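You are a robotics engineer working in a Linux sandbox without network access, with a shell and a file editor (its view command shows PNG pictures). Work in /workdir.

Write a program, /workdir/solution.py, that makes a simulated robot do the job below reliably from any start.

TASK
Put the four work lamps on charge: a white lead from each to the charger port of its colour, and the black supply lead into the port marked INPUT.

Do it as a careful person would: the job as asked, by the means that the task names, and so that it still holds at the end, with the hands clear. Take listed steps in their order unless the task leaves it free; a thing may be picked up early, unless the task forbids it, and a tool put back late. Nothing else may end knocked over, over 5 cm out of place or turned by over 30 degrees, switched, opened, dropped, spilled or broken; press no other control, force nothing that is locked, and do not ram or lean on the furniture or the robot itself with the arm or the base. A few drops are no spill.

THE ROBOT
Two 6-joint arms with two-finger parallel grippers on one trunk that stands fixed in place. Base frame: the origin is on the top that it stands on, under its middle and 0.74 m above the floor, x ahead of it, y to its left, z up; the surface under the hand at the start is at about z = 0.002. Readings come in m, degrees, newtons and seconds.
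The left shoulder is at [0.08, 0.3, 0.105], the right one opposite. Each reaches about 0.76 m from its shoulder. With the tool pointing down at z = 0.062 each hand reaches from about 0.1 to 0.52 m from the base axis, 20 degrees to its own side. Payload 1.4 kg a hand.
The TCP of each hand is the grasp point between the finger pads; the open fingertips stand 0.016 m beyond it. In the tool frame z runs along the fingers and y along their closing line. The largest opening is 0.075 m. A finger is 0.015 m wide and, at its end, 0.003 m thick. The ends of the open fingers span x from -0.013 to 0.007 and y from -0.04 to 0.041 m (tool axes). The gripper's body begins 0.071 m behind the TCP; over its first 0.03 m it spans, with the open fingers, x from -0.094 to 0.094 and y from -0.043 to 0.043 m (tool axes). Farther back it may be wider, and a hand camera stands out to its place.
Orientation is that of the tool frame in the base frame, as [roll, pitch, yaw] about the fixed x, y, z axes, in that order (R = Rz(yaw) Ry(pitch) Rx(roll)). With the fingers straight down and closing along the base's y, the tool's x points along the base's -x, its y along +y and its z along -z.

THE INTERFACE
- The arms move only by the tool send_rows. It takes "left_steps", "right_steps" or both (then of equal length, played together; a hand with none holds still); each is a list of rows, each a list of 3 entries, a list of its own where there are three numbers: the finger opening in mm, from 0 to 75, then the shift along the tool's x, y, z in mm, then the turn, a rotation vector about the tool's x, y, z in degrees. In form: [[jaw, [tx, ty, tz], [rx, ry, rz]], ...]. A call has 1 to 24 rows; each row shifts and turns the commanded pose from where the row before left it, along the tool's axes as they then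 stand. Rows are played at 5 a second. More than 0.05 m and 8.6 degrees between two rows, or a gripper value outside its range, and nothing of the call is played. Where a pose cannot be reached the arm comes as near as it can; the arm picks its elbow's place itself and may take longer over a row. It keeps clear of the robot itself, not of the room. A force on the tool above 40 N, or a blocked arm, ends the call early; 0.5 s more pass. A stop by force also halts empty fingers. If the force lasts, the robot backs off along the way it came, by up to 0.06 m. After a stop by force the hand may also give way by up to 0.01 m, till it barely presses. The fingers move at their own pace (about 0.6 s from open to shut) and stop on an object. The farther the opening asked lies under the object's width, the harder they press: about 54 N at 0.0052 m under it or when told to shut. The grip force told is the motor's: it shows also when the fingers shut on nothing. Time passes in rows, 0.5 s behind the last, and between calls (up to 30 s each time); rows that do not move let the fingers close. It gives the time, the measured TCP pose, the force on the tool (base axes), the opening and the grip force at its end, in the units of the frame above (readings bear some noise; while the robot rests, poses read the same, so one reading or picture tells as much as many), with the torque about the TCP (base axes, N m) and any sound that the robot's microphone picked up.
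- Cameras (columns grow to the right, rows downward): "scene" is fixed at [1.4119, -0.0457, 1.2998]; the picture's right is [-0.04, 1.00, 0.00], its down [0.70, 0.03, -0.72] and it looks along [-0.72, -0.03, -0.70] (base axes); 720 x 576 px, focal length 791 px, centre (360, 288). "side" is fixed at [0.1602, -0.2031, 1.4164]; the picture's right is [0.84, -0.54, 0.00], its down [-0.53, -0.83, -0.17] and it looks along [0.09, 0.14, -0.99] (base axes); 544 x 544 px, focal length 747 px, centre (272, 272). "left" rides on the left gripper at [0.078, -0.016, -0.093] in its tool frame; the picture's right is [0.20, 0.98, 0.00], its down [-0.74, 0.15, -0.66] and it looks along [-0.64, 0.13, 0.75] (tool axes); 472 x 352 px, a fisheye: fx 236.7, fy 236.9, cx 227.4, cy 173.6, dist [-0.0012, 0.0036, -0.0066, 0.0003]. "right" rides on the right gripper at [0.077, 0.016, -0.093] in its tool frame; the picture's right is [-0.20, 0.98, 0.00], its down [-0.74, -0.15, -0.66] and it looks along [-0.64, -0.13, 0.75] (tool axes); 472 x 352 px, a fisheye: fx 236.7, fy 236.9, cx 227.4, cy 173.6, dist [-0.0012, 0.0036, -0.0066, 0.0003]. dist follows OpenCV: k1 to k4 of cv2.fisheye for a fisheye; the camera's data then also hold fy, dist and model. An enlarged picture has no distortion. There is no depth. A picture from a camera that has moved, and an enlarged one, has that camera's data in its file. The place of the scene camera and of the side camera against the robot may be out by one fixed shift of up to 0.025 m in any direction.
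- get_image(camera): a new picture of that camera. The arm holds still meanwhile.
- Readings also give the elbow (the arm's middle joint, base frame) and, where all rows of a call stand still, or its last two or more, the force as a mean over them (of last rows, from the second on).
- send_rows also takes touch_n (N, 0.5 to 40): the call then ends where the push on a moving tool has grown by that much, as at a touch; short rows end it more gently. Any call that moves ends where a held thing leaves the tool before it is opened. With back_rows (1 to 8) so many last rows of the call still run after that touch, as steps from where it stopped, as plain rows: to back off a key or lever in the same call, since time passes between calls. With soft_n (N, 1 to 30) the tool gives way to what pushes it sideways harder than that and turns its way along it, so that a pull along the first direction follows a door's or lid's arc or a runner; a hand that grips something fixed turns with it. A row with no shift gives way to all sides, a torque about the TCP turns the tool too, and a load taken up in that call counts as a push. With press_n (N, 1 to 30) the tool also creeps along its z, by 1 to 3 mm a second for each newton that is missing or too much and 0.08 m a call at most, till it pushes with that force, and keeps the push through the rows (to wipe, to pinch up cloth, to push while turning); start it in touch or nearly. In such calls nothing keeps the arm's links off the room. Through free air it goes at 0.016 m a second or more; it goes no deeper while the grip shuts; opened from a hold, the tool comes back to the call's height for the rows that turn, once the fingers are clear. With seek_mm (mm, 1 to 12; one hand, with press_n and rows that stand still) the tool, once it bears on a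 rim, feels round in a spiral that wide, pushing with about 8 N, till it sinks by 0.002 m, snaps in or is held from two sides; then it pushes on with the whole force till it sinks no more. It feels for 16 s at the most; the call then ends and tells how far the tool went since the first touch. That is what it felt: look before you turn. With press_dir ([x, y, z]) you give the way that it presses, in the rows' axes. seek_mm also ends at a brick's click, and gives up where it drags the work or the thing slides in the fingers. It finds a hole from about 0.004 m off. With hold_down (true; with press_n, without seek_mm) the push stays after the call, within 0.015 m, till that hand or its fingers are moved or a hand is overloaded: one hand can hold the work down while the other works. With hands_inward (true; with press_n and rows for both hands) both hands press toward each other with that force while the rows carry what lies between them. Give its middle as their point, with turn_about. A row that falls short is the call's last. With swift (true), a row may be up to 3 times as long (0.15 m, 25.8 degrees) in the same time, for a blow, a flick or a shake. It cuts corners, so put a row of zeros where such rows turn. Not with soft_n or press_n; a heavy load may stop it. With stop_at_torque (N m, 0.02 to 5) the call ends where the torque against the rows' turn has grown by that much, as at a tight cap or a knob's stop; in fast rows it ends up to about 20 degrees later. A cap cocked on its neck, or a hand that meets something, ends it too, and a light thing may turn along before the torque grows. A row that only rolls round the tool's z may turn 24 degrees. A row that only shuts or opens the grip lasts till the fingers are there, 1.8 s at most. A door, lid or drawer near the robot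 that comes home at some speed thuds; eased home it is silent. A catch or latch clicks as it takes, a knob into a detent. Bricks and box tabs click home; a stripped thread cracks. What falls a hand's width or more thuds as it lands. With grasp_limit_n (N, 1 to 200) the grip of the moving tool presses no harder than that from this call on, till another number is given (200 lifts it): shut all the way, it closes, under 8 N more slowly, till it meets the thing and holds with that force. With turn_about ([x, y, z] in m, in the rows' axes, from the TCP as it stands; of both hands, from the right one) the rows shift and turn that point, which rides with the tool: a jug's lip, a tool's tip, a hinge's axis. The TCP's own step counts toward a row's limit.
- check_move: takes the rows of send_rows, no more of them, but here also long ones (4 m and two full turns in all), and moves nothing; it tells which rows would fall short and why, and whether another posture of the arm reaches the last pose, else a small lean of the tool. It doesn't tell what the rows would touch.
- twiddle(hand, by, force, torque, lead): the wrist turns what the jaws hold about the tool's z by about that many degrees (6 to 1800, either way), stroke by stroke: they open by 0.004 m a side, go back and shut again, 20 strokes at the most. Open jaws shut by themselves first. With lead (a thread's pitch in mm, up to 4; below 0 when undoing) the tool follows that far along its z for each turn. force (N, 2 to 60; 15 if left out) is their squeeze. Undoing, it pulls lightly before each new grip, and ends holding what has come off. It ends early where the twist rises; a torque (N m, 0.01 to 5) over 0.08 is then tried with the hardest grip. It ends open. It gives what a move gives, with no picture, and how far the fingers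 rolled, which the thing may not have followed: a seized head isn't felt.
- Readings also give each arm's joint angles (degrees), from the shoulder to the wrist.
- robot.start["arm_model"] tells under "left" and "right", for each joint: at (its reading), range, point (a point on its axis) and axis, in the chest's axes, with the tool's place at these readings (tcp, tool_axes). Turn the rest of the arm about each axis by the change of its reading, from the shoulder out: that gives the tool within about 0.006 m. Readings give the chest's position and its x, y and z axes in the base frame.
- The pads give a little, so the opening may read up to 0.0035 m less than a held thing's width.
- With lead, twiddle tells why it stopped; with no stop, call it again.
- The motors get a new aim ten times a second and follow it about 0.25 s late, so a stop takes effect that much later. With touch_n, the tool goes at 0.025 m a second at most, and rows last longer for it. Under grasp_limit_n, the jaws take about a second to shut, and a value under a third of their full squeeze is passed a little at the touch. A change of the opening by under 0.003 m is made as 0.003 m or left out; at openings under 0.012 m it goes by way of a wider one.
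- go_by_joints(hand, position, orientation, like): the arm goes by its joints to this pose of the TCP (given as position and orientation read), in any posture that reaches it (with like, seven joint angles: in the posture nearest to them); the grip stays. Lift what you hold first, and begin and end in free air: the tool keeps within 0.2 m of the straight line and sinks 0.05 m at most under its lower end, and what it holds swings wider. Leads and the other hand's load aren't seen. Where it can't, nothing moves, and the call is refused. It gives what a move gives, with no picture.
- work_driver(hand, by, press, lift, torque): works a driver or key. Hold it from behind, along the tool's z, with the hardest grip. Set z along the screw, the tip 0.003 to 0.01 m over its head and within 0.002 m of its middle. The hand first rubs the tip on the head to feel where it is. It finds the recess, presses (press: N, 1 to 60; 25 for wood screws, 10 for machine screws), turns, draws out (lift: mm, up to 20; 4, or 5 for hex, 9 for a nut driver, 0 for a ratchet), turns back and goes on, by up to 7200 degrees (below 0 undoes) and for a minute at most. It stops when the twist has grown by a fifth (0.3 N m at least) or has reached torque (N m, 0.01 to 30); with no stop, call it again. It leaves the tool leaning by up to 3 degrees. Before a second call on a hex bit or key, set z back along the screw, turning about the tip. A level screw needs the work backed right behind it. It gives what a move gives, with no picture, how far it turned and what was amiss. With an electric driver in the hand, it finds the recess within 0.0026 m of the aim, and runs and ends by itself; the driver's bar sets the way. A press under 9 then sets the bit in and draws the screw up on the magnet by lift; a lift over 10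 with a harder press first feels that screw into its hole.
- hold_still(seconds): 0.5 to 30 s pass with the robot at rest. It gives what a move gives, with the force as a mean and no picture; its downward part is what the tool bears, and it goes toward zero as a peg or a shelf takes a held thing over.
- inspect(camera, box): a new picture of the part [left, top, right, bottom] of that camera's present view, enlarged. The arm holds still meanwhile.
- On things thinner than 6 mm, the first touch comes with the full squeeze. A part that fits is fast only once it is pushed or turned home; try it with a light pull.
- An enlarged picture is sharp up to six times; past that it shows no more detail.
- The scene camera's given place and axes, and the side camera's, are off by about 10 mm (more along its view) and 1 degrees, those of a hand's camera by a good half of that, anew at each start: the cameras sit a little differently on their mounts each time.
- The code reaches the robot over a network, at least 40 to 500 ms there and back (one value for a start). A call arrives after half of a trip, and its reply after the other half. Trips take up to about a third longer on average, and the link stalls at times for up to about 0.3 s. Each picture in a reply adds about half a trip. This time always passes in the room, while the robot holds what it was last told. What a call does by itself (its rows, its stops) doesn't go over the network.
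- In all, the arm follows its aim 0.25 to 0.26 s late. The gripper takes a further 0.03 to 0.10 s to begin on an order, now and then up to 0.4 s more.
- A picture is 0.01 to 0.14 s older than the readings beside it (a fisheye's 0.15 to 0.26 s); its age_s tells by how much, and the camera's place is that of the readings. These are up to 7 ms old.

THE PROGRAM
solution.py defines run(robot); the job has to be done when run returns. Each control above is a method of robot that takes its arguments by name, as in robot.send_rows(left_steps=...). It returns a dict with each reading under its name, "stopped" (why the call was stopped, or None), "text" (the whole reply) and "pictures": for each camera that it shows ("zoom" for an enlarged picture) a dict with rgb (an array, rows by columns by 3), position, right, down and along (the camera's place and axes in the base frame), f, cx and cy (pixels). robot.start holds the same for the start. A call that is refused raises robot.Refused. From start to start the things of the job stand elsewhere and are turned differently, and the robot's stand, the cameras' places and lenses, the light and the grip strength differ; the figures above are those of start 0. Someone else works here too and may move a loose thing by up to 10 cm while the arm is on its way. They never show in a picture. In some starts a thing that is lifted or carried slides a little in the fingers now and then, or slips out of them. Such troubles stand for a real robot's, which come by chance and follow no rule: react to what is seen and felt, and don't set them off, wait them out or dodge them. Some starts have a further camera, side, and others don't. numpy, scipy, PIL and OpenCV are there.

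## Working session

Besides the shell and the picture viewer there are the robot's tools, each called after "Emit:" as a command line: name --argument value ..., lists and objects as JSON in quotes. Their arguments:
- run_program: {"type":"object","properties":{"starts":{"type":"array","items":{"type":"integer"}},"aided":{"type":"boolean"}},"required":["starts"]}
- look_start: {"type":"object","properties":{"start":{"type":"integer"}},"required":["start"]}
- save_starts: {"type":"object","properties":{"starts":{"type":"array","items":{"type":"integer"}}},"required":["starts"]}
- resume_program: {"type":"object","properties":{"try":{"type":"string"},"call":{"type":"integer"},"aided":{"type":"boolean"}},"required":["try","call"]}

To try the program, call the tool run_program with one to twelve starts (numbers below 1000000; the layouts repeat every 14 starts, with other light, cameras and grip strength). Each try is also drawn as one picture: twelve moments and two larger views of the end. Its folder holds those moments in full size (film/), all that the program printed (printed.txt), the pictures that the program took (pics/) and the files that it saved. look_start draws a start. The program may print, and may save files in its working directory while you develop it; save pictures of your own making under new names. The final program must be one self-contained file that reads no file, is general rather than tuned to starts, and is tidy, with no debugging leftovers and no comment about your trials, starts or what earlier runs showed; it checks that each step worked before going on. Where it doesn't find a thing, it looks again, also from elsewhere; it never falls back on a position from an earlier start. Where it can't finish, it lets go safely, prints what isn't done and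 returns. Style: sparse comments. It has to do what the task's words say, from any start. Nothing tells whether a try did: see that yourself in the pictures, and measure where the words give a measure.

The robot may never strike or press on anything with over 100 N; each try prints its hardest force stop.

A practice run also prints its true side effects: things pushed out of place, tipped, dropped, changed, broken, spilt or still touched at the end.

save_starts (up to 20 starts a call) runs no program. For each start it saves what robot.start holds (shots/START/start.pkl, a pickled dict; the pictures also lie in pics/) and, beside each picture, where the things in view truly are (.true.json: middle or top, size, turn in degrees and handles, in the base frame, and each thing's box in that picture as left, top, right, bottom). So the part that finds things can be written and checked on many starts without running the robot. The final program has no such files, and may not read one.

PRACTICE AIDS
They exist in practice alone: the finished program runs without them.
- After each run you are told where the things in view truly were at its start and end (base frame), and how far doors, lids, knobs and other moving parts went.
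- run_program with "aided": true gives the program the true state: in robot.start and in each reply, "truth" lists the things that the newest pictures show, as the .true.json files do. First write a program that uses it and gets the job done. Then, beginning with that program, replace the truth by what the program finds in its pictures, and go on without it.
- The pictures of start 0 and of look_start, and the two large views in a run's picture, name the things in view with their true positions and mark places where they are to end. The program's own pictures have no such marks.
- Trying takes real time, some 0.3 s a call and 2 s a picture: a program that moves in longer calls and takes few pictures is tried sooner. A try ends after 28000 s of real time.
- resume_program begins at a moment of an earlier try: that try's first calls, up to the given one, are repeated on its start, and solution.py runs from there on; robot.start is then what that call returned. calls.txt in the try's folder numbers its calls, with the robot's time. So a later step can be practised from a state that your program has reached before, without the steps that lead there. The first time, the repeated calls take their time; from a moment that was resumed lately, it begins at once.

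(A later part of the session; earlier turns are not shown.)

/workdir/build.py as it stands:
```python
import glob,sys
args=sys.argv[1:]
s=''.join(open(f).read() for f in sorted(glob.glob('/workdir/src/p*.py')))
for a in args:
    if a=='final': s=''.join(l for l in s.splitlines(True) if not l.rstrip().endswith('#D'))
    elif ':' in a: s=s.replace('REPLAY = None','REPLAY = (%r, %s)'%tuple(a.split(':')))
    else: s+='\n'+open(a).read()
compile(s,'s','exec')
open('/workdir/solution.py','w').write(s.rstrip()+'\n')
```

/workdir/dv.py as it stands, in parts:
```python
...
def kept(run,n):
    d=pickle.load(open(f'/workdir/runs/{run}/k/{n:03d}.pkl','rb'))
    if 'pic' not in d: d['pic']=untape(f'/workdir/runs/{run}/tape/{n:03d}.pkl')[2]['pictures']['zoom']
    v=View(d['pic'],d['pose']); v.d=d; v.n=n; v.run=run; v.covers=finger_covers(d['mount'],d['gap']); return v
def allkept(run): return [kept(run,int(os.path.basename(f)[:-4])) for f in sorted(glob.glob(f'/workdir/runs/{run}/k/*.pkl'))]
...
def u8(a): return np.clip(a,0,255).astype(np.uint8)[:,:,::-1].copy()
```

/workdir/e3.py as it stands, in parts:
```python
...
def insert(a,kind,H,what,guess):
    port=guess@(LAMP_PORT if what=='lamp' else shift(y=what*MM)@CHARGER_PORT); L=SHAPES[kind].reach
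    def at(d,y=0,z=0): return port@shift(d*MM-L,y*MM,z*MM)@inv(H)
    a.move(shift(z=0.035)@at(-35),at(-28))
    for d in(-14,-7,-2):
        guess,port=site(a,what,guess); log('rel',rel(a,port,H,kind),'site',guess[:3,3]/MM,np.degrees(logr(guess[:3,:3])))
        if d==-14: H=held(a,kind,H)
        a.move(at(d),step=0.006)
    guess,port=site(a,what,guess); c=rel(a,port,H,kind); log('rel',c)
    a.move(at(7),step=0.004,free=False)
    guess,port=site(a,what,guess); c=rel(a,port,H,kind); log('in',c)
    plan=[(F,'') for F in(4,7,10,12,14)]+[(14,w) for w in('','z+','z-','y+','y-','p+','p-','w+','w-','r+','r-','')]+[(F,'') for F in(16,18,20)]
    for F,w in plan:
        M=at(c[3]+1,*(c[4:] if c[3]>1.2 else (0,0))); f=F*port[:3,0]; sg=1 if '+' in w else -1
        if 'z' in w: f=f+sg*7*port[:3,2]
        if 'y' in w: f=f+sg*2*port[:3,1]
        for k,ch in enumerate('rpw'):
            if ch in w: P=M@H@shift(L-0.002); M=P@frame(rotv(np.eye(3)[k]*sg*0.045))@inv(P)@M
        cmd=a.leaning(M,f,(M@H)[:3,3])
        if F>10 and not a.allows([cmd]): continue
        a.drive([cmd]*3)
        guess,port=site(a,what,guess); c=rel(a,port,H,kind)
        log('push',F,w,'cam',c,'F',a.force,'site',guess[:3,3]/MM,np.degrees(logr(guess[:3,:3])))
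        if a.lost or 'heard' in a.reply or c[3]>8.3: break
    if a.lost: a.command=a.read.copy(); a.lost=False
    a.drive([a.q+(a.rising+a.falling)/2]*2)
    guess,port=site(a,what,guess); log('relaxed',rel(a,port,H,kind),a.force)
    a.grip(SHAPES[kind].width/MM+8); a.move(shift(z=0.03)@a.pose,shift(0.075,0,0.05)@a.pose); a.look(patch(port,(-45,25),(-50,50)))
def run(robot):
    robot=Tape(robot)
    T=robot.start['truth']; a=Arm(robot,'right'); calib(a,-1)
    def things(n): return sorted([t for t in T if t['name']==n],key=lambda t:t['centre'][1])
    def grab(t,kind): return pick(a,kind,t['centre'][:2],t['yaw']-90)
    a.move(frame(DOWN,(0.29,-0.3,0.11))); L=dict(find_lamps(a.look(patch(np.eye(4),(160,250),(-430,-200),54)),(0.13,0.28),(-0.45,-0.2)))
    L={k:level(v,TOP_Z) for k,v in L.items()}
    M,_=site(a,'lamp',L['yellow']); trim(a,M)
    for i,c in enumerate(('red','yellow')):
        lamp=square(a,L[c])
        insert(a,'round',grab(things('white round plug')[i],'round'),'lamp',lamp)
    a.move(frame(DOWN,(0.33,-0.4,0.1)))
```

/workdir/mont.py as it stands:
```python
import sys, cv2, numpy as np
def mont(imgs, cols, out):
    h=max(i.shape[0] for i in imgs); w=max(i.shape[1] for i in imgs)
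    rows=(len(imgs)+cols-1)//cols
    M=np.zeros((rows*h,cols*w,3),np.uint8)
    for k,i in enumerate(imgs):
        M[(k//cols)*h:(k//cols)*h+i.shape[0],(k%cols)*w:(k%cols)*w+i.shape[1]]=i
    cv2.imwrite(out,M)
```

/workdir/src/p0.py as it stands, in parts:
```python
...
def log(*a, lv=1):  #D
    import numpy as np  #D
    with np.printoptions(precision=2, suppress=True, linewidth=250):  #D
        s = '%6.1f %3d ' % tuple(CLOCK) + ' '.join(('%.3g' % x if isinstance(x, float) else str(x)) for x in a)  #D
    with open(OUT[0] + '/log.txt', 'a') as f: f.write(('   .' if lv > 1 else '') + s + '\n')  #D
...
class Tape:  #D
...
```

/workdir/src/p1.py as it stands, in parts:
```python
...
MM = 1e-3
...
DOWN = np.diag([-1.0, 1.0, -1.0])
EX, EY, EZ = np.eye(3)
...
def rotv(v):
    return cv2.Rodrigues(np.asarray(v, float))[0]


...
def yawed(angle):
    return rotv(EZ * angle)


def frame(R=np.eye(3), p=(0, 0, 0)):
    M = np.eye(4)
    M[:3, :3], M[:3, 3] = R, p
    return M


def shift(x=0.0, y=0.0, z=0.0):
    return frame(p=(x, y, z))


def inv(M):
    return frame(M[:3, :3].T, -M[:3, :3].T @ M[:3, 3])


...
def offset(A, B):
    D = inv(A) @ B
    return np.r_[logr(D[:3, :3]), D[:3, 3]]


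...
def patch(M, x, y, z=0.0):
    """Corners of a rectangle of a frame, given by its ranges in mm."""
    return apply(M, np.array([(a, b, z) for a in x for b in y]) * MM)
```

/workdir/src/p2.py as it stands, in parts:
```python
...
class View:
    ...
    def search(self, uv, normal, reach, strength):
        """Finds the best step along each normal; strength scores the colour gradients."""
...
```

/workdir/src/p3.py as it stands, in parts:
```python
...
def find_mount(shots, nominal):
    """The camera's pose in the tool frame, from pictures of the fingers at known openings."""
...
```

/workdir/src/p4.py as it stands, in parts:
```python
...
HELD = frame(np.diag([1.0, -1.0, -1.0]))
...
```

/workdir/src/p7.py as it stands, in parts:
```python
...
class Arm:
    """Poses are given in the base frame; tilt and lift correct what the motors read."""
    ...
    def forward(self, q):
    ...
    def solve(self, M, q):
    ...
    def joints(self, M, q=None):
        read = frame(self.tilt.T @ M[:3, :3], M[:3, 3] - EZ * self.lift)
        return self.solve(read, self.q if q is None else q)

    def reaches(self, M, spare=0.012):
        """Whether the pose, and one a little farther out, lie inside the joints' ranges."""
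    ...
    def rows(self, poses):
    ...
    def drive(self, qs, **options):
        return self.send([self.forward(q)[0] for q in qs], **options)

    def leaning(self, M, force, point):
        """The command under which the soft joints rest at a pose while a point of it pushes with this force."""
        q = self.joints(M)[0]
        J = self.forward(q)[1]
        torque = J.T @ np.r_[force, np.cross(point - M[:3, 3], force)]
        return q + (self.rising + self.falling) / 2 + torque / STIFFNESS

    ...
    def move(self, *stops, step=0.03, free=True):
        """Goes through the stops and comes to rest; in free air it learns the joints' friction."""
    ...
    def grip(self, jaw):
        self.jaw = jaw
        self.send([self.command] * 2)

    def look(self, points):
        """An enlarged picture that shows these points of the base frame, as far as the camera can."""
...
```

```bash
cd /workdir; for s in 1 3 6; do echo == $s; grep -v "^   \." runs/016_start$s/log.txt | grep -v " rel \| pre \| plug \| gap " | cut -c1-170; done
```

```text
== 1
   5.4   5 mount [-0.53  0.11 -0.52  4.68  2.35  7.95] 0.97
   8.6   8 trim [-0.66  1.65 -0.01] -1.37
  11.7  10 lamp [ 206.75 -390.08   53.63] 3.5
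  17.9  13 pushed [ 183.59 -392.86   53.95] 0.488 [ 225.4  -392.8    36.13] [-1.15  3.06  0.3 ] [ 3.  -0.5  0.5]
  20.7  15 left [ 184.5  -391.37   53.55] 0.752
  30.8  21 down [-0.78  0.63  0.34 17.76 -0.64 10.38] 0.938 [-0.8  0.3  0.9]
  34.3  24 heldfree round [-0.2   0.19  0.14 17.73  0.09 10.6 ] 0.905 tip [26.78  0.11 10.57]
  37.2  27 heldfree round [-0.29  0.31  0.01 17.69  0.01 10.67] 0.94 tip [26.74  0.01 10.62]
  46.2  35 in [ 0.18  1.18  0.5   1.1  -0.21 -0.58]
  47.9  37 push 4  cam [-0.07  0.61  0.51  2.5  -0.23 -0.48] F [-1.2  2.9 -2.9] site [ 183.12 -393.06   54.75] [-1.14  0.67 -0.52]
  49.7  39 push 7  cam [-0.1   0.25  0.48  3.53 -0.23 -0.46] F [ 2.9  2.  -2.4] site [ 182.11 -393.35   54.73] [-1.17  0.81 -0.59]
  51.4  41 push 10  cam [-0.21 -0.03  0.28  4.56 -0.21 -0.44] F [ 7.5  1.9 -3.3] site [ 181.37 -393.91   55.24] [-1.28  1.04 -0.58]
  53.2  44 push 12  cam [-0.26 -0.23  0.21  5.15 -0.22 -0.41] F [ 9.9  1.2 -3.6] site [ 180.91 -393.83   55.29] [-1.34  1.03 -0.72]
  55.2  46 heard snap
  55.2  47 push 14  cam [-0.07 -1.25  0.19  9.11 -0.19 -0.15] F [12.9 -1.  -3. ] site [ 180.56 -393.83   55.53] [-1.25  0.91 -0.79]
  57.0  49 relaxed [-0.08 -1.33  0.1   9.31 -0.21 -0.13] [-0.8  0.7 -2.3]
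  63.9  54 lamp [ 208.03 -268.54   54.22] 4.67
  69.7  57 pushed [ 183.62 -269.55   54.2 ] 0.118 [ 225.2  -262.5    32.33] [ 0.44  3.45 -0.05] [2.3 0.5 0.3]
  72.4  59 left [ 183.56 -269.15   53.8 ] 0.0865
  81.8  65 down [-0.36  0.04 -0.2  13.26 -0.48 10.61] 0.969 [-1.4  0.7  3.2]
  85.4  68 heldfree round [-0.05 -0.08 -0.05 13.41 -0.03 10.83] 0.946 tip [22.46 -0.04 10.84]
  88.2  71 heldfree round [-0.11 -0.09 -0.22 13.4  -0.06 10.86] 0.959 tip [22.45 -0.1  10.87]
  96.9  79 in [-0.09  1.69  0.26  0.81 -0.12 -0.43]
  98.6  81 push 4  cam [-0.02  0.74  0.72  2.65 -0.07 -0.39] F [ 0.6  1.4 -0.9] site [ 183.03 -269.69   54.74] [ 0.33  1.11 -0.4 ]
 100.3  83 push 7  cam [-0.24  0.36  0.46  3.75 -0.07 -0.38] F [4.5 1.8 0. ] site [ 182.59 -269.8    54.66] [ 0.31  1.22 -0.45]
 102.0  85 push 10  cam [-0.45  0.15  0.22  4.5  -0.07 -0.3 ] F [ 7.2  1.6 -1.7] site [ 181.57 -269.6    55.22] [ 0.3   1.41 -0.32]
 103.9  88 push 12  cam [-0.47 -0.1   0.17  5.19 -0.09 -0.32] F [ 9.2  0.8 -3. ] site [ 180.93 -269.22   55.27] [ 0.28  1.46 -0.18]
 105.8  90 heard snap
 105.8  91 push 14  cam [-0.46 -0.96  0.13  9.46 -0.06 -0.17] F [12.4 -0.7  0. ] site [ 180.47 -269.04   55.37] [ 0.39  1.59 -0.15]
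 107.7  93 relaxed [-0.47 -0.95  0.12  9.44 -0.05 -0.13] [ 0.9 -0.2 -1.8]
== 3
   5.2   5 mount [-0.    0.11  0.19  4.22 -0.08 10.54] 0.945
   8.2   8 trim [2.94 0.29 0.01] -0.874
  10.7  10 lamp [ 202.21 -374.12   55.18] -4.47
  16.1  13 pushed [ 184.03 -377.88   56.07] 0.198 [ 225.2  -380.2    31.13] [-0.56  3.49  0.1 ] [3.1 0.6 0.6]
  18.4  15 left [ 184.46 -375.56   56.24] 0.804
  26.9  21 down [-0.38  1.62 -0.2  15.6  -0.45 10.22] 0.96 [-4.1  1.   1.5]
  30.0  24 heldfree round [-0.17  1.29 -0.09 15.64  0.08 10.36] 0.987 tip [24.69  0.07 10.16]
  32.4  27 heldfree round [-0.26  1.46 -0.08 15.55  0.06 10.49] 0.974 tip [24.6   0.05 10.26]
  40.0  35 in [ 0.01  1.1   0.12  0.73 -0.15  0.17]
  41.4  37 push 4  cam [ 0.29 -0.15  4.11  1.57 -0.2   0.27] F [ 0.3  0.7 -2.2] site [ 180.67 -375.05   56.34] [-0.57  1.39 -4.24]
  42.8  39 push 7  cam [-0.02  0.11  1.39  2.86 -0.19  0.25] F [ 6.7 -1.5 -1.2] site [ 179.7  -375.18   56.52] [-0.52  1.92 -4.3 ]
  44.1  41 push 10  cam [-0.07 -0.04  0.97  3.83 -0.18  0.26] F [ 9.3  0.6 -0.8] site [ 179.19 -375.29   56.71] [-0.55  2.1  -4.25]
  45.6  44 push 12  cam [-0.1  -0.13  0.91  4.23 -0.19  0.19] F [14.  -1.2  0.9] site [ 178.52 -375.36   56.81] [-0.58  2.22 -4.28]
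  45.6  45 short right hand would fall short: row 1 (row 1: the arm would meet the robot's body; short by 0.005 m and 1.0 degrees; no clear posture reaches the last pose 
  45.6  46 short right hand would fall short: row 1 (row 1: the arm would meet the robot's body; short by 0.005 m and 1.0 degrees; no clear posture reaches the last pose 
  47.1  49 push 14 z+ cam [-0.1  -0.47  0.85  4.71 -0.16  0.29] F [14.3  0.8 -6. ] site [ 177.88 -375.58   57.52] [-0.68  1.98 -4.31]
  47.1  50 short right hand would fall short: row 1 (row 1: the arm would meet the robot's body; short by 0.014 m and 2.0 degrees; no clear posture reaches the last pose 
  48.6  53 push 14 y+ cam [-0.2  -0.17  0.7   4.96 -0.14  0.28] F [14.2  2.  -2.8] site [ 177.97 -376.06   57.07] [-0.68  2.29 -4.26]
  48.6  54 short right hand would fall short: row 1 (row 1: the arm would meet the robot's body; short by 0.012 m and 3.0 degrees; no clear posture reaches the last pose 
  48.6  55 short right hand would fall short: row 1 (row 1: the arm would meet the robot's body; short by 0.008 m and 2.0 degrees; no clear posture reaches the last pose 
  50.7  57 stopped right stopped in row 3 (right hand): the arm was blocked; the commanded pose is now the measured one []
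  50.7  58 push 14 p- cam [-0.78 -1.78  0.58  5.14 -0.13  0.22] F [ 0.   0.  -0.7] site [ 181.56 -375.34   56.16] [-0.68  1.58 -3.98]
  51.9  60 relaxed [-0.8  -1.79  0.57  5.11 -0.16  0.25] [-0.8  2.3 -0.6]
  57.8  65 lamp [ 191.13 -267.57   52.87] -4.44
  62.8  68 pushed [ 185.29 -269.16   53.65] -0.612 [ 227.4  -266.6    31.83] [ 0.65  2.83 -0.67] [ 2.   0.5 -0.3]
  65.2  70 left [ 186.17 -269.17   52.93] -0.511
  73.7  76 down [-0.37  0.08 -0.04 14.15 -0.06 10.62] 0.969 [-1.3  0.5  2.4]
  76.7  79 heldfree round [-0.13 -0.1   0.03 14.33  0.11 10.81] 0.961 tip [23.38  0.11 10.82]
  79.0  82 heldfree round [-0.24  0.08 -0.05 14.33  0.08 10.8 ] 0.947 tip [23.38  0.07 10.78]
  86.3  90 in [ 0.09  1.27 -0.03  0.66 -0.2   0.56]
  87.7  92 push 4  cam [ 0.31  0.24  2.91  1.92 -0.2   0.57] F [-0.5 -1.5 -2.6] site [ 183.47 -267.01   53.7 ] [ 0.09  0.05 -3.77]
  89.1  94 push 7  cam [ 0.3  -0.04  1.89  2.68 -0.25  0.65] F [ 8.3  0.1 -2.3] site [ 182.62 -267.03   54.11] [ 0.07  0.14 -4.03]
  90.5  96 push 10  cam [ 0.32 -0.22  1.25  3.38 -0.23  0.63] F [10.9 -0.9 -2.1] site [ 181.93 -267.25   54.25] [ 0.09  0.29 -3.88]
  91.9  99 push 12  cam [ 0.35 -0.13  1.13  4.06 -0.22  0.63] F [14.2  0.6 -2. ] site [ 181.3  -267.08   54.29] [ 0.12  0.58 -3.84]
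  93.3 102 push 14  cam [ 0.33 -0.14  1.06  4.59 -0.24  0.62] F [16.9 -0.2 -3.4] site [ 180.84 -266.97   54.67] [ 0.1   0.67 -3.67]
  94.7 105 push 14  cam [ 0.29  0.12  1.03  4.68 -0.21  0.65] F [15.   0.  -2.5] site [ 180.81 -267.17   54.61] [ 0.17  0.74 -3.75]
  96.2 108 push 14 z+ cam [ 0.15 -1.03  0.96  4.75 -0.23  0.64] F [14.4 -0.3 -5.5] site [ 180.4  -266.86   55.53] [ 0.09 -0.71 -3.79]
  97.6 111 push 14 z- cam [ 0.09  0.88  0.94  5.21 -0.21  0.49] F [15.5 -1.   2.1] site [ 180.13 -267.01   53.9 ] [ 0.18  0.9  -3.69]
  99.6 113 stopped right stopped in row 3 (right hand): the arm was blocked; the commanded pose is now the measured one []
  99.6 114 push 14 y+ cam [ 0.09  0.86  0.87  5.28 -0.18  0.38] F [-0.6  0.7 -0.5] site [ 184.28 -267.66   53.48] [ 0.06 -0.01 -3.96]
 100.7 116 relaxed [ 0.05  0.88  0.88  5.22 -0.21  0.5 ] [ 2.4  0.  -0.4]
== 6
   5.8   5 mount [ 0.07 -0.06 -0.43 -2.7  -2.38 -1.96] 1
   9.2   8 trim [-1.49 -0.91  0.01] 2.62
  12.4  10 lamp [ 212.13 -376.6    53.1 ] 1.58
  18.5  13 pushed [ 185.59 -377.64   54.29] 0.591 [ 226.4  -380.1    31.62] [-1.1   2.99  0.35] [ 2.7  0.1 -1.2]
  21.2  15 left [ 186.29 -376.61   54.27] 0.799
  30.7  21 down [-0.55 -0.64 -0.14 14.16  0.05 13.83] 0.976 [-2.8  0.4  3.3]
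  34.5  24 heldfree round [ 0.05 -0.52  0.24 14.43 -1.14 13.88] 0.935 tip [23.48 -1.1  13.96]
  37.6  27 heldfree round [ 0.11 -0.66  0.07 14.28 -1.21 14.14] 0.948 tip [23.33 -1.2  14.24]
  46.9  35 in [ 0.31  1.48  0.92  0.67 -0.19  0.41]
  48.6  37 push 4  cam [ 0.07  0.51  0.45  1.53 -0.2   0.41] F [ 0.1  0.4 -1.9] site [ 185.2  -378.04   54.09] [-0.13  0.05  0.17]
  50.4  39 push 7  cam [ 0.16  0.15  0.29  2.44 -0.2   0.46] F [ 5.8 -1.2 -2.4] site [ 184.62 -377.75   54.62] [-0.15  0.09  0.22]
  52.2  41 push 10  cam [ 0.19 -0.03  0.3   3.51 -0.2   0.47] F [10.1  0.2 -3. ] site [ 183.79 -377.95   54.7 ] [-0.11  0.32  0.11]
  54.1  44 push 12  cam [ 0.18 -0.05  0.26  3.99 -0.2   0.44] F [13.7  0.2  0.8] site [ 183.3  -377.88   54.7 ] [-0.03  0.49  0.04]
  56.0  47 push 14  cam [ 0.16 -0.16  0.23  4.45 -0.2   0.4 ] F [15.2  1.   1.3] site [ 182.55 -377.59   54.96] [-0.05  0.57 -0.03]
  58.1  50 push 14  cam [ 0.16 -0.15  0.21  4.55 -0.18  0.42] F [16.6  1.2  0.6] site [ 182.46 -377.68   54.94] [-0.05  0.58 -0.01]
  60.1  53 push 14 z+ cam [ 0.14 -0.2   0.19  4.71 -0.19  0.42] F [15.8 -0.1 -4.9] site [ 182.31 -377.49   55.32] [-0.06  0.64  0.  ]
  62.0  56 push 14 z- cam [ 0.15 -0.2   0.17  4.86 -0.19  0.4 ] F [15.   0.2  4.7] site [ 181.61 -377.12   54.02] [0.05 0.84 0.02]
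  64.0  59 push 14 y+ cam [ 0.15 -0.17  0.14  4.89 -0.17  0.4 ] F [17.1  2.   2.1] site [ 182.7  -377.98   54.85] [-0.16  0.67  0.05]
  66.0  62 push 14 y- cam [ 0.13 -0.12  0.12  4.93 -0.18  0.4 ] F [15.7 -0.1  1.5] site [ 182.17 -377.34   54.86] [ 0.03  0.71 -0.03]
  68.0  65 push 14 p+ cam [ 0.58  2.27 -0.26  5.11 -0.18  0.41] F [17.3  1.3 -0.2] site [ 182.91 -377.71   54.78] [-0.02  0.59  0.11]
  69.9  68 push 14 p- cam [-0.17 -1.25  0.15  5.3  -0.19  0.41] F [11.3 -0.3 -0.6] site [ 182.75 -377.33   55.3 ] [0.02 0.59 0.01]
  71.9  71 push 14 w+ cam [ 0.17 -0.25  1.58  5.39 -0.14  0.41] F [16.8 -0.8  0.4] site [ 182.82 -377.53   55.12] [0.02 0.62 0.11]
  74.0  74 push 14 w- cam [ 0.18  0.01 -1.38  5.54 -0.21  0.44] F [14.6  0.7 -1.1] site [ 182.76 -377.65   55.07] [-0.08  0.61 -0.02]
  75.9  77 push 14 r+ cam [ 1.98  0.02  0.23  5.71 -0.23  0.4 ] F [17.1 -3.1 -0.9] site [ 182.67 -377.56   55.1 ] [-0.13  0.65 -0.01]
  77.9  80 push 14 r- cam [-1.43  0.17 -0.43  5.97 -0.17  0.41] F [11.8  3.6 -0.6] site [ 182.82 -377.35   54.89] [-0.02  0.49  0.02]
  79.8  83 push 14  cam [-0.78 -0.1   0.41  6.06 -0.15  0.39] F [16.3 -2.3  0.6] site [ 182.77 -377.29   55.09] [-0.09  0.54 -0.02]
  81.7  86 push 16  cam [-0.33 -0.1   0.81  6.19 -0.16  0.41] F [16.3 -1.  -0.1] site [ 181.75 -376.8    54.86] [ 0.05  0.76 -0.12]
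  83.7  89 push 18  cam [-0.18 -0.19  0.43  6.6  -0.17  0.43] F [17.8 -1.2 -1. ] site [ 180.21 -376.28   54.53] [ 0.11  1.15 -0.16]
  83.7  90 short right hand would fall short: row 1 (row 1: the arm would meet the robot's body; short by 0.004 m and 1.0 degrees; no clear posture reaches the last pose 
  86.1  92 relaxed [-0.27 -0.95  0.38  6.73 -0.17  0.46] [ 2.1 -0.6  1.2]
  92.9  97 lamp [ 217.29 -259.88   54.13] 2.47
  99.2 100 pushed [ 184.22 -260.38   55.52] 0.308 [ 224.3  -256.1    31.72] [0.61 3.09 0.  ] [-0.7  0.7  0. ]
 102.2 102 left [ 184.52 -260.61   55.75] 0.209
 111.8 108 down [-0.42  0.46 -0.17 16.42  0.52 13.42] 0.969 [ 0.3 -1.7  4.5]
 115.5 111 heldfree round [ 0.04  0.54 -0.19 16.58 -1.29 13.66] 0.864 tip [25.63 -1.32 13.58]
 118.3 114 heldfree round [ 0.05  0.56 -0.16 16.46 -1.28 13.88] 0.938 tip [25.51 -1.31 13.79]
 127.8 122 in [ 0.01  1.91  0.19  1.17 -0.13  0.47]
 129.5 124 push 4  cam [ 0.21  0.47  0.5   2.97 -0.11  0.47] F [-0.1 -0.3 -1.5] site [ 184.03 -261.13   55.54] [-0.15  0.93  0.56]
 131.3 126 push 7  cam [ 0.23  0.2   0.41  3.67 -0.1   0.5 ] F [ 7.6  0.2 -1.2] site [ 183.19 -261.57   56.15] [-0.13  1.06  0.54]
 133.1 128 push 10  cam [ 0.2   0.01  0.38  5.08 -0.1   0.49] F [10.6  1.3 -0.6] site [ 182.8  -261.93   56.12] [-0.25  1.27  0.36]
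 135.0 130 heard snap
 135.0 131 push 12  cam [ 0.19 -0.88  0.26  9.51 -0.05  0.57] F [12.6  1.5 -0.9] site [ 182.24 -261.79   56.14] [-0.27  1.37  0.46]
 136.9 133 relaxed [ 0.15 -0.85  0.53  9.5  -0.04  0.6 ] [-0.8  2.2 -2.9]
```

```bash
cd /workdir && cat > e4.py <<'E'
import re
def limit(a,tip,th,ph,back=26*MM):
    plug=frame(yawed(np.pi),tip)@shift(-back)@frame(rotv(EX*np.radians(ph)))
    M=plug@HELD@frame(rotv(EY*np.radians(th)))@shift(z=-0.011)
    if not a.reaches(M,0.0): return -1,''
    Fs=[0,8,12,14,16,18,20,22,24,26,28,30,33,36,40]
    a.q=a.joints(M,a.home)[0]
    poses=[a.forward(a.leaning(M,-EX*F,np.array(tip)))[0] for F in Fs]; rows=[]; at=a.command
    for P in poses:
        o=offset(at,P); rows.append([10,(o[3:]/MM).tolist(),np.degrees(o[:3]).tolist()]); at=P
    t=a.robot.check_move(**{a.side+'_steps':rows})['text']
    if 'short' not in t: return 40,''
    k=int(re.search(r'row (\d+)',t).group(1))
    return (Fs[k-2] if k>1 else -2),('b' if 'body' in t else 'j')
def run(robot):
    for side,ys in(('right',(-0.47,-0.39,-0.36,-0.27,-0.245,-0.179,-0.115,-0.051,0.0)),('left',(0.22,0.19,0.1,0.0))):
        a=Arm(robot,side)
        for y in ys:
            log(side,y,' | '.join(' '.join('%d%s'%limit(a,(0.213,y,0.028),th,ph) for ph in(-25,0,25)) for th in(-10,0,10,20,30,38)))
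E
python build.py e4.py
```

```text
(no output)
```

Emit:
run_program --starts '[2]'

```text
start 2: the program ran to its end; ended at 14 s after 202 calls; force stops 0; side effects: none; picture: runs/017_start2/film.png
truly, at the start (base frame, m): white lead middle [0.391, -0.332, 0.004]; white flat plug middle [0.283, -0.324, 0.007], turned 100.0 degrees; white round plug middle [0.292, -0.377, 0.007], turned 100.0 degrees; white lead middle [0.434, -0.149, 0.004]; white flat plug middle [0.326, -0.164, 0.007], turned 112.0 degrees; white round plug middle [0.346, -0.214, 0.007], turned 112.0 degrees; white lead middle [0.455, 0.071, 0.004]; white flat plug middle [0.351, 0.04, 0.007], turned 92.0 degrees; white round plug middle [0.348, 0.094, 0.007], turned 92.0 degrees; white lead middle [0.382, 0.21, 0.004]; white flat plug middle [0.273, 0.203, 0.007], turned 79.0 degrees; white round plug middle [0.283, 0.256, 0.007], turned 79.0 degrees; black supply lead middle [0.348, -0.025, 0.004]; black round plug middle [0.295, -0.095, 0.007], turned 96.0 degrees; lantern deck middle [0.382, 0.468, 0.028], turned 82.0 degrees; led board middle [0.211, 0.382, 0.043], turned 90.0 degrees
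truly, at the end (base frame, m): white lead middle [0.391, -0.332, 0.004]; white flat plug middle [0.283, -0.324, 0.007], turned 100.0 degrees; white round plug middle [0.292, -0.377, 0.007], turned 100.0 degrees; white lead middle [0.434, -0.149, 0.004]; white flat plug middle [0.326, -0.164, 0.007], turned 112.0 degrees; white round plug middle [0.346, -0.214, 0.007], turned 112.0 degrees; white lead middle [0.455, 0.071, 0.004]; white flat plug middle [0.351, 0.04, 0.007], turned 92.0 degrees; white round plug middle [0.348, 0.094, 0.007], turned 92.0 degrees; white lead middle [0.382, 0.21, 0.004]; white flat plug middle [0.273, 0.203, 0.007], turned 79.0 degrees; white round plug middle [0.283, 0.256, 0.007], turned 79.0 degrees; black supply lead middle [0.348, -0.025, 0.004]; black round plug middle [0.295, -0.095, 0.007], turned 96.0 degrees; lantern deck middle [0.382, 0.468, 0.028], turned 82.0 degrees; led board middle [0.211, 0.382, 0.043], turned 90.0 degrees
```

```bash
cd /workdir && cat runs/017_start2/log.txt
```

```text
   0.0   0 right -0.47 22j 22b 20b | 16j 28j 24b | 8j 22j 30j | 0j 16j 24j | -1 8j 18j | -1 0j 12j
   0.0   0 right -0.39 22b 8b 0b | 18j 18b 0b | 14j 18b 16b | 8j 14j 18j | 0j 8j 12j | -1 0j 8j
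   0.0   0 right -0.36 22b 0b -2b | 20j 14b 0b | 14j 18b 14b | 8j 14j 16j | 0j 8j 8j | -1 0j 0j
   0.0   0 right -0.27 -2b 0b 20b | 0b 16b 20j | 14b 18j 16j | 14j 14j 12j | 8j 8j 0j | 0j 0j 0j
   0.0   0 right -0.245 0b 16b 22b | 8b 16b 20j | 16b 18b 14j | 16j 14j 8j | 8j 8j 0j | 0j 0j -1
   0.0   0 right -0.179 18b 20b 24j | 18b 20b 18j | 26j 20j 12j | 20j 16j 0j | 14j 8j -1 | 8j 0j -1
   0.0   0 right -0.115 22b 36j 22j | 40 28j 14j | 33j 22j 8j | 26j 16j -1 | 20j 8j -1 | 12j 0j -1
   0.0   0 right -0.051 40 40 16j | 40 30j 0j | 40 22j -1 | 33j 16j -1 | 24j 8j -1 | 16j -1 -1
   0.0   0 right 0 40 40 0j | 40 30j -1 | 40 22j -1 | 36j 14j -1 | 28j 0j -1 | 16j -1 -1
   0.0   0 left 0.22 22b 18b 16b | 20j 18b 18b | 14j 18j 20b | 8j 14j 18j | 0j 8j 12j | -1 0j 0j
   0.0   0 left 0.19 24j 18b 18b | 18j 20b 18b | 12j 20j 24j | 8j 14j 20j | 0j 8j 14j | -1 0j 8j
   0.0   0 left 0.1 20j 36j 24b | 12j 28j 40 | 0j 22j 33j | -1 16j 28j | -1 8j 20j | -1 0j 12j
   0.0   0 left 0 0j 40 40 | -1 30j 40 | -1 22j 40 | -1 14j 36j | -1 0j 28j | -1 -1 16j
```

```bash
cd /workdir && python - <<'E'
s=open('e3.py').read()
s=s.replace("""[(14,w) for w in('','z+','z-','y+','y-','p+','p-','w+','w-','r+','r-','')]+[(F,'') for F in(16,18,20)]""","""[(14,'')]+[(12,w) for w in('','R-','R0','R-','R0','R-','R0')]+[(14,w) for w in('R-','R0','R-','R0')]""")
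s=s.replace("""        cmd=a.leaning(M,f,""","""        if w=='R-': P=M@H; M=P@frame(rotv(EX*-0.35))@inv(P)@M
        cmd=a.leaning(M,f,""")
s=s.replace("""        a.drive([cmd]*3)""","""        if 'R' in w: c0=a.solve(a.command,a.q)[0]; a.drive([c0+(cmd-c0)*k for k in(.25,.5,.75,1,1,1)])
        else: a.drive([cmd]*3)""")
s=s.replace("enumerate(('red','yellow'))","enumerate(('red',))")
open('e5.py','w').write(s)
E
python build.py e5.py 016_start6:50
```

```text
(no output)
```

Emit:
resume_program --try "016_start6" --call 50 --aided true

```text
start 6: the program ran to its end; ended at 85 s after 21 calls; force stops 0; side effects: none; picture: runs/018_start6/film.png
truly, at the start (base frame, m): white lead middle [0.465, -0.351, 0.004]; white flat plug middle [0.356, -0.327, 0.007], turned 97.0 degrees; white round plug middle [0.362, -0.381, 0.007], turned 95.0 degrees; white lead middle [0.449, -0.243, 0.004]; white flat plug middle [0.362, -0.182, 0.007], turned 69.0 degrees; white round plug middle [0.338, -0.23, 0.007], turned 74.0 degrees; white lead middle [0.395, 0.051, 0.004]; white flat plug middle [0.289, 0.076, 0.007], turned 62.0 degrees; white round plug middle [0.313, 0.124, 0.007], turned 62.0 degrees; white lead middle [0.48, 0.187, 0.003]; white flat plug middle [0.372, 0.201, 0.007], turned 68.0 degrees; white round plug middle [0.392, 0.251, 0.007], turned 68.0 degrees; black supply lead middle [0.352, -0.035, 0.004]; black round plug middle [0.314, -0.138, 0.007], turned 98.0 degrees; lantern deck middle [0.382, 0.468, 0.028], turned 82.0 degrees; yellow work lamp middle [0.216, -0.259, 0.028], turned 92.0 degrees
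truly, at the end (base frame, m): white lead middle [0.387, -0.378, 0.009]; white flat plug middle [0.356, -0.327, 0.007], turned 97.0 degrees; white round plug middle [0.233, -0.378, 0.028], turned 91.0 degrees; white lead middle [0.449, -0.243, 0.004]; white flat plug middle [0.362, -0.182, 0.007], turned 69.0 degrees; white round plug middle [0.338, -0.23, 0.007], turned 74.0 degrees; white lead middle [0.395, 0.051, 0.004]; white flat plug middle [0.289, 0.076, 0.007], turned 62.0 degrees; white round plug middle [0.313, 0.124, 0.007], turned 62.0 degrees; white lead middle [0.48, 0.187, 0.003]; white flat plug middle [0.372, 0.201, 0.007], turned 68.0 degrees; white round plug middle [0.392, 0.251, 0.007], turned 68.0 degrees; black supply lead middle [0.352, -0.035, 0.004]; black round plug middle [0.314, -0.138, 0.007], turned 98.0 degrees; red work lamp middle [0.185, -0.378, 0.028], turned 90.0 degrees; lantern deck middle [0.382, 0.468, 0.028], turned 82.0 degrees
```

```bash
cd /workdir; grep -v "^   \." runs/018_start6/log.txt | grep -v " rel \| pre \| plug \| gap " | cut -c1-170 | tail -22
```

```text
   5.8   5 mount [ 0.07 -0.06 -0.43 -2.7  -2.38 -1.96] 1
   9.2   8 trim [-1.49 -0.91  0.01] 2.62
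  12.4  10 lamp [ 212.13 -376.6    53.1 ] 1.58
  18.5  13 pushed [ 185.59 -377.64   54.29] 0.591 [ 226.4  -380.1    31.62] [-1.1   2.99  0.35] [ 2.7  0.1 -1.2]
  21.2  15 left [ 186.29 -376.61   54.27] 0.799
  30.7  21 down [-0.55 -0.64 -0.14 14.16  0.05 13.83] 0.976 [-2.8  0.4  3.3]
  34.5  24 heldfree round [ 0.05 -0.52  0.24 14.43 -1.14 13.88] 0.935 tip [23.48 -1.1  13.96]
  37.6  27 heldfree round [ 0.11 -0.66  0.07 14.28 -1.21 14.14] 0.948 tip [23.33 -1.2  14.24]
  46.9  35 in [ 0.31  1.48  0.92  0.67 -0.19  0.41]
  48.6  37 push 4  cam [ 0.07  0.51  0.45  1.53 -0.2   0.41] F [ 0.1  0.4 -1.9] site [ 185.2  -378.04   54.09] [-0.13  0.05  0.17]
  50.4  39 push 7  cam [ 0.16  0.15  0.29  2.44 -0.2   0.46] F [ 5.8 -1.2 -2.4] site [ 184.62 -377.75   54.62] [-0.15  0.09  0.22]
  52.2  41 push 10  cam [ 0.19 -0.03  0.3   3.51 -0.2   0.47] F [10.1  0.2 -3. ] site [ 183.79 -377.95   54.7 ] [-0.11  0.32  0.11]
  54.1  44 push 12  cam [ 0.18 -0.05  0.26  3.99 -0.2   0.44] F [13.7  0.2  0.8] site [ 183.3  -377.88   54.7 ] [-0.03  0.49  0.04]
  56.0  47 push 14  cam [ 0.16 -0.16  0.23  4.45 -0.2   0.4 ] F [15.2  1.   1.3] site [ 182.55 -377.59   54.96] [-0.05  0.57 -0.03]
  58.1  50 push 14  cam [ 0.16 -0.15  0.21  4.55 -0.18  0.42] F [16.6  1.2  0.6] site [ 182.46 -377.68   54.94] [-0.05  0.58 -0.01]
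  67.0  53 push 12  cam [ 0.12 -0.12  0.13  4.75 -0.18  0.43] F [11.9  1.5  0.8] site [ 183.25 -377.61   54.86] [-0.08  0.52  0.07]
  69.5  56 push 12 R- cam [-18.87  -0.21  -0.61   5.68   0.11   0.45] F [10.7  3.7  1.4] site [ 184.73 -376.09   55.79] [ 0.13 -0.23 -0.23]
  72.0  59 push 12 R0 cam [-0.89 -0.26  0.55  6.81 -0.15  0.45] F [13.5 -2.7 -0.3] site [ 183.55 -377.09   54.84] [0.   0.39 0.04]
  74.7  62 push 12 R- cam [-19.04  -0.21  -0.31   7.92   0.11   0.4 ] F [10.2  4.3  2.2] site [ 185.15 -375.9    55.9 ] [ 0.17 -0.27 -0.32]
  77.2  64 heard snap
  77.2  65 push 12 R0 cam [-0.59  0.16  0.55  9.   -0.13  0.45] F [14.3 -4.2 -1.2] site [ 183.45 -377.15   54.68] [0.   0.41 0.05]
  79.2  67 relaxed [-0.52  0.14  0.48  9.   -0.11  0.47] [1.7 0.5 0. ]
```

```bash
cd /workdir && cat > e6.py <<'E'
def S6(x): return np.r_[np.degrees(x[:3]),x[3:]/MM]
def calib(a,s):
    a.move(frame(DOWN,(0.33,s*0.2,0.08))); shots=[]
    for jaw in(66,20):
        a.grip(jaw); shots.append((a.look(patch(a.pose,(-25,18),(-48,48),10)),a.gap))
    a.mount,q=find_mount(shots,a.nominal); log('mount',S6(offset(a.nominal,a.mount)),q)
def run(robot):
    robot=Tape(robot)
    for side,s in(('right',-1),('left',1)):
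        a=Arm(robot,side); calib(a,s); a.jaw=75
        for x,y,z in {'right':[(.33,-.08,.12),(.22,-.1,.15),(.22,-.25,.15),(.33,-.23,.13),(.33,-.38,.13),(.22,-.4,.15)],'left':[(.33,.2,.13),(.33,.05,.12),(.22,.03,.15),(.22,.17,.15)]}[side]:
            M=frame(DOWN,(x,y,z)); log(x,y,z,a.reaches(M))
            try: a.move(M)
            except Stuck as e: log(e); continue
            a.look(patch(shift(x,y+s*0.02),(-80,140),(-130,130),10))
        if s>0:
            a.move(frame(yawed(-1.1)@DOWN,(0.12,0.07,0.15))); a.look(patch(shift(.09,.09),(-100,100),(-110,70),54))
        a.move(frame(DOWN,(0.3,s*0.42,0.13)))
E
python build.py e6.py
```

```text
(no output)
```

Emit:
run_program --starts '[14,18]'

```text
start 14: the program ran to its end; ended at 50 s after 34 calls; force stops 0; side effects: none; picture: runs/019_start14/film.png
truly, at the start (base frame, m): white lead middle [0.456, -0.433, 0.003]; white flat plug middle [0.363, -0.376, 0.007], turned 73.0 degrees; white round plug middle [0.347, -0.427, 0.007], turned 73.0 degrees; white lead middle [0.434, -0.193, 0.004]; white flat plug middle [0.33, -0.228, 0.007], turned 123.0 degrees; white round plug middle [0.359, -0.274, 0.007], turned 123.0 degrees; white lead middle [0.42, 0.056, 0.004]; white flat plug middle [0.313, 0.078, 0.007], turned 64.0 degrees; white round plug middle [0.336, 0.127, 0.007], turned 64.0 degrees; white lead middle [0.491, 0.221, 0.002]; white flat plug middle [0.387, 0.188, 0.007], turned 93.0 degrees; white round plug middle [0.384, 0.242, 0.007], turned 93.0 degrees; black supply lead middle [0.353, -0.018, 0.004]; black round plug middle [0.308, -0.081, 0.007], turned 92.0 degrees; lantern deck middle [0.382, 0.468, 0.028], turned 82.0 degrees; yellow work lamp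 middle [0.205, -0.259, 0.028], turned 95.0 degrees
truly, at the end (base frame, m): white lead middle [0.456, -0.433, 0.003]; white flat plug middle [0.363, -0.376, 0.007], turned 73.0 degrees; white round plug middle [0.347, -0.427, 0.007], turned 73.0 degrees; white lead middle [0.434, -0.193, 0.004]; white flat plug middle [0.33, -0.228, 0.007], turned 123.0 degrees; white round plug middle [0.359, -0.274, 0.007], turned 123.0 degrees; white lead middle [0.42, 0.056, 0.004]; white flat plug middle [0.313, 0.078, 0.007], turned 64.0 degrees; white round plug middle [0.336, 0.127, 0.007], turned 64.0 degrees; white lead middle [0.491, 0.221, 0.002]; white flat plug middle [0.387, 0.188, 0.007], turned 93.0 degrees; white round plug middle [0.384, 0.242, 0.007], turned 93.0 degrees; black supply lead middle [0.353, -0.018, 0.004]; black round plug middle [0.308, -0.081, 0.007], turned 92.0 degrees; led board middle [0.211, 0.424, 0.043], turned 90.0 degrees; led board middle [0.211, 0.382, 0.043], turned 90.0 degrees

start 18: the program ran to its end; ended at 54 s after 34 calls; force stops 0; side effects: none; picture: runs/019_start18/film.png
truly, at the start (base frame, m): white lead middle [0.417, -0.486, 0.004]; white flat plug middle [0.33, -0.431, 0.007], turned 66.0 degrees; white round plug middle [0.304, -0.475, 0.007], turned 73.0 degrees; white lead middle [0.405, -0.38, 0.004]; white flat plug middle [0.326, -0.307, 0.007], turned 59.0 degrees; white round plug middle [0.299, -0.353, 0.007], turned 62.0 degrees; white lead middle [0.419, 0.008, 0.004]; white flat plug middle [0.315, -0.024, 0.007], turned 93.0 degrees; white round plug middle [0.312, 0.03, 0.007], turned 93.0 degrees; white lead middle [0.331, 0.128, 0.004]; white flat plug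 middle [0.241, 0.066, 0.007], turned 110.0 degrees; white round plug middle [0.222, 0.117, 0.007], turned 110.0 degrees; black supply lead middle [0.348, -0.124, 0.004]; black round plug middle [0.297, -0.184, 0.007], turned 86.0 degrees; lantern deck middle [0.382, 0.368, 0.028], turned 82.0 degrees; battery middle [0.392, 0.495, 0.02], turned 96.0 degrees
truly, at the end (base frame, m): white lead middle [0.417, -0.486, 0.004]; white flat plug middle [0.33, -0.431, 0.007], turned 66.0 degrees; white round plug middle [0.304, -0.475, 0.007], turned 73.0 degrees; white lead middle [0.405, -0.38, 0.004]; white flat plug middle [0.326, -0.307, 0.007], turned 59.0 degrees; white round plug middle [0.299, -0.353, 0.007], turned 62.0 degrees; white lead middle [0.419, 0.008, 0.004]; white flat plug middle [0.315, -0.024, 0.007], turned 93.0 degrees; white round plug middle [0.312, 0.03, 0.007], turned 93.0 degrees; white lead middle [0.331, 0.128, 0.004]; white flat plug middle [0.241, 0.066, 0.007], turned 110.0 degrees; white round plug middle [0.222, 0.117, 0.007], turned 110.0 degrees; black supply lead middle [0.348, -0.124, 0.004]; black round plug middle [0.297, -0.184, 0.007], turned 86.0 degrees; led board middle [0.211, 0.408, 0.043], turned 90.0 degrees; battery middle [0.324, 0.495, 0.02], turned 81.0 degrees
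```

```bash
cd /workdir; grep -v "^   \." runs/019_start18/log.txt; cat > vw.py <<'E'
from dv import *
run=sys.argv[1]; cols=int(sys.argv[3]) if len(sys.argv)>3 else 4
V=allkept(run) if sys.argv[2]=='all' else [kept(run,int(x)) for x in sys.argv[2].split(',')]
ims=[]
for v in V:
    if sys.argv[2]=='all' and 'calib' in v.d['who']: continue
    im=u8(v.rgb); cv2.putText(im,'%d f%d'%(v.n,v.f),(4,16),0,.6,(0,255,0),2); ims.append(im)
mont(ims,cols,'/workdir/v/a.png')
E
python vw.py 019_start18 all 4
```

```text
   6.2   5 mount [ 0.27 -0.08 -0.05 -0.65  4.1  -6.19] 0.909
   6.2   5 0.33 -0.08 0.12 True
   9.8   7 0.22 -0.1 0.15 True
  12.6   9 0.22 -0.25 0.15 True
  15.7  11 0.33 -0.23 0.13 True
  18.5  13 0.33 -0.38 0.13 True
  21.6  15 0.22 -0.4 0.15 True
  33.1  23 mount [ 0.57 -0.27 -0.4   1.1   3.55 13.66] 0.965
  33.1  23 0.33 0.2 0.13 True
  36.1  25 0.33 0.05 0.12 True
  39.3  27 0.22 0.03 0.15 True
  42.0  29 0.22 0.17 0.15 True
```

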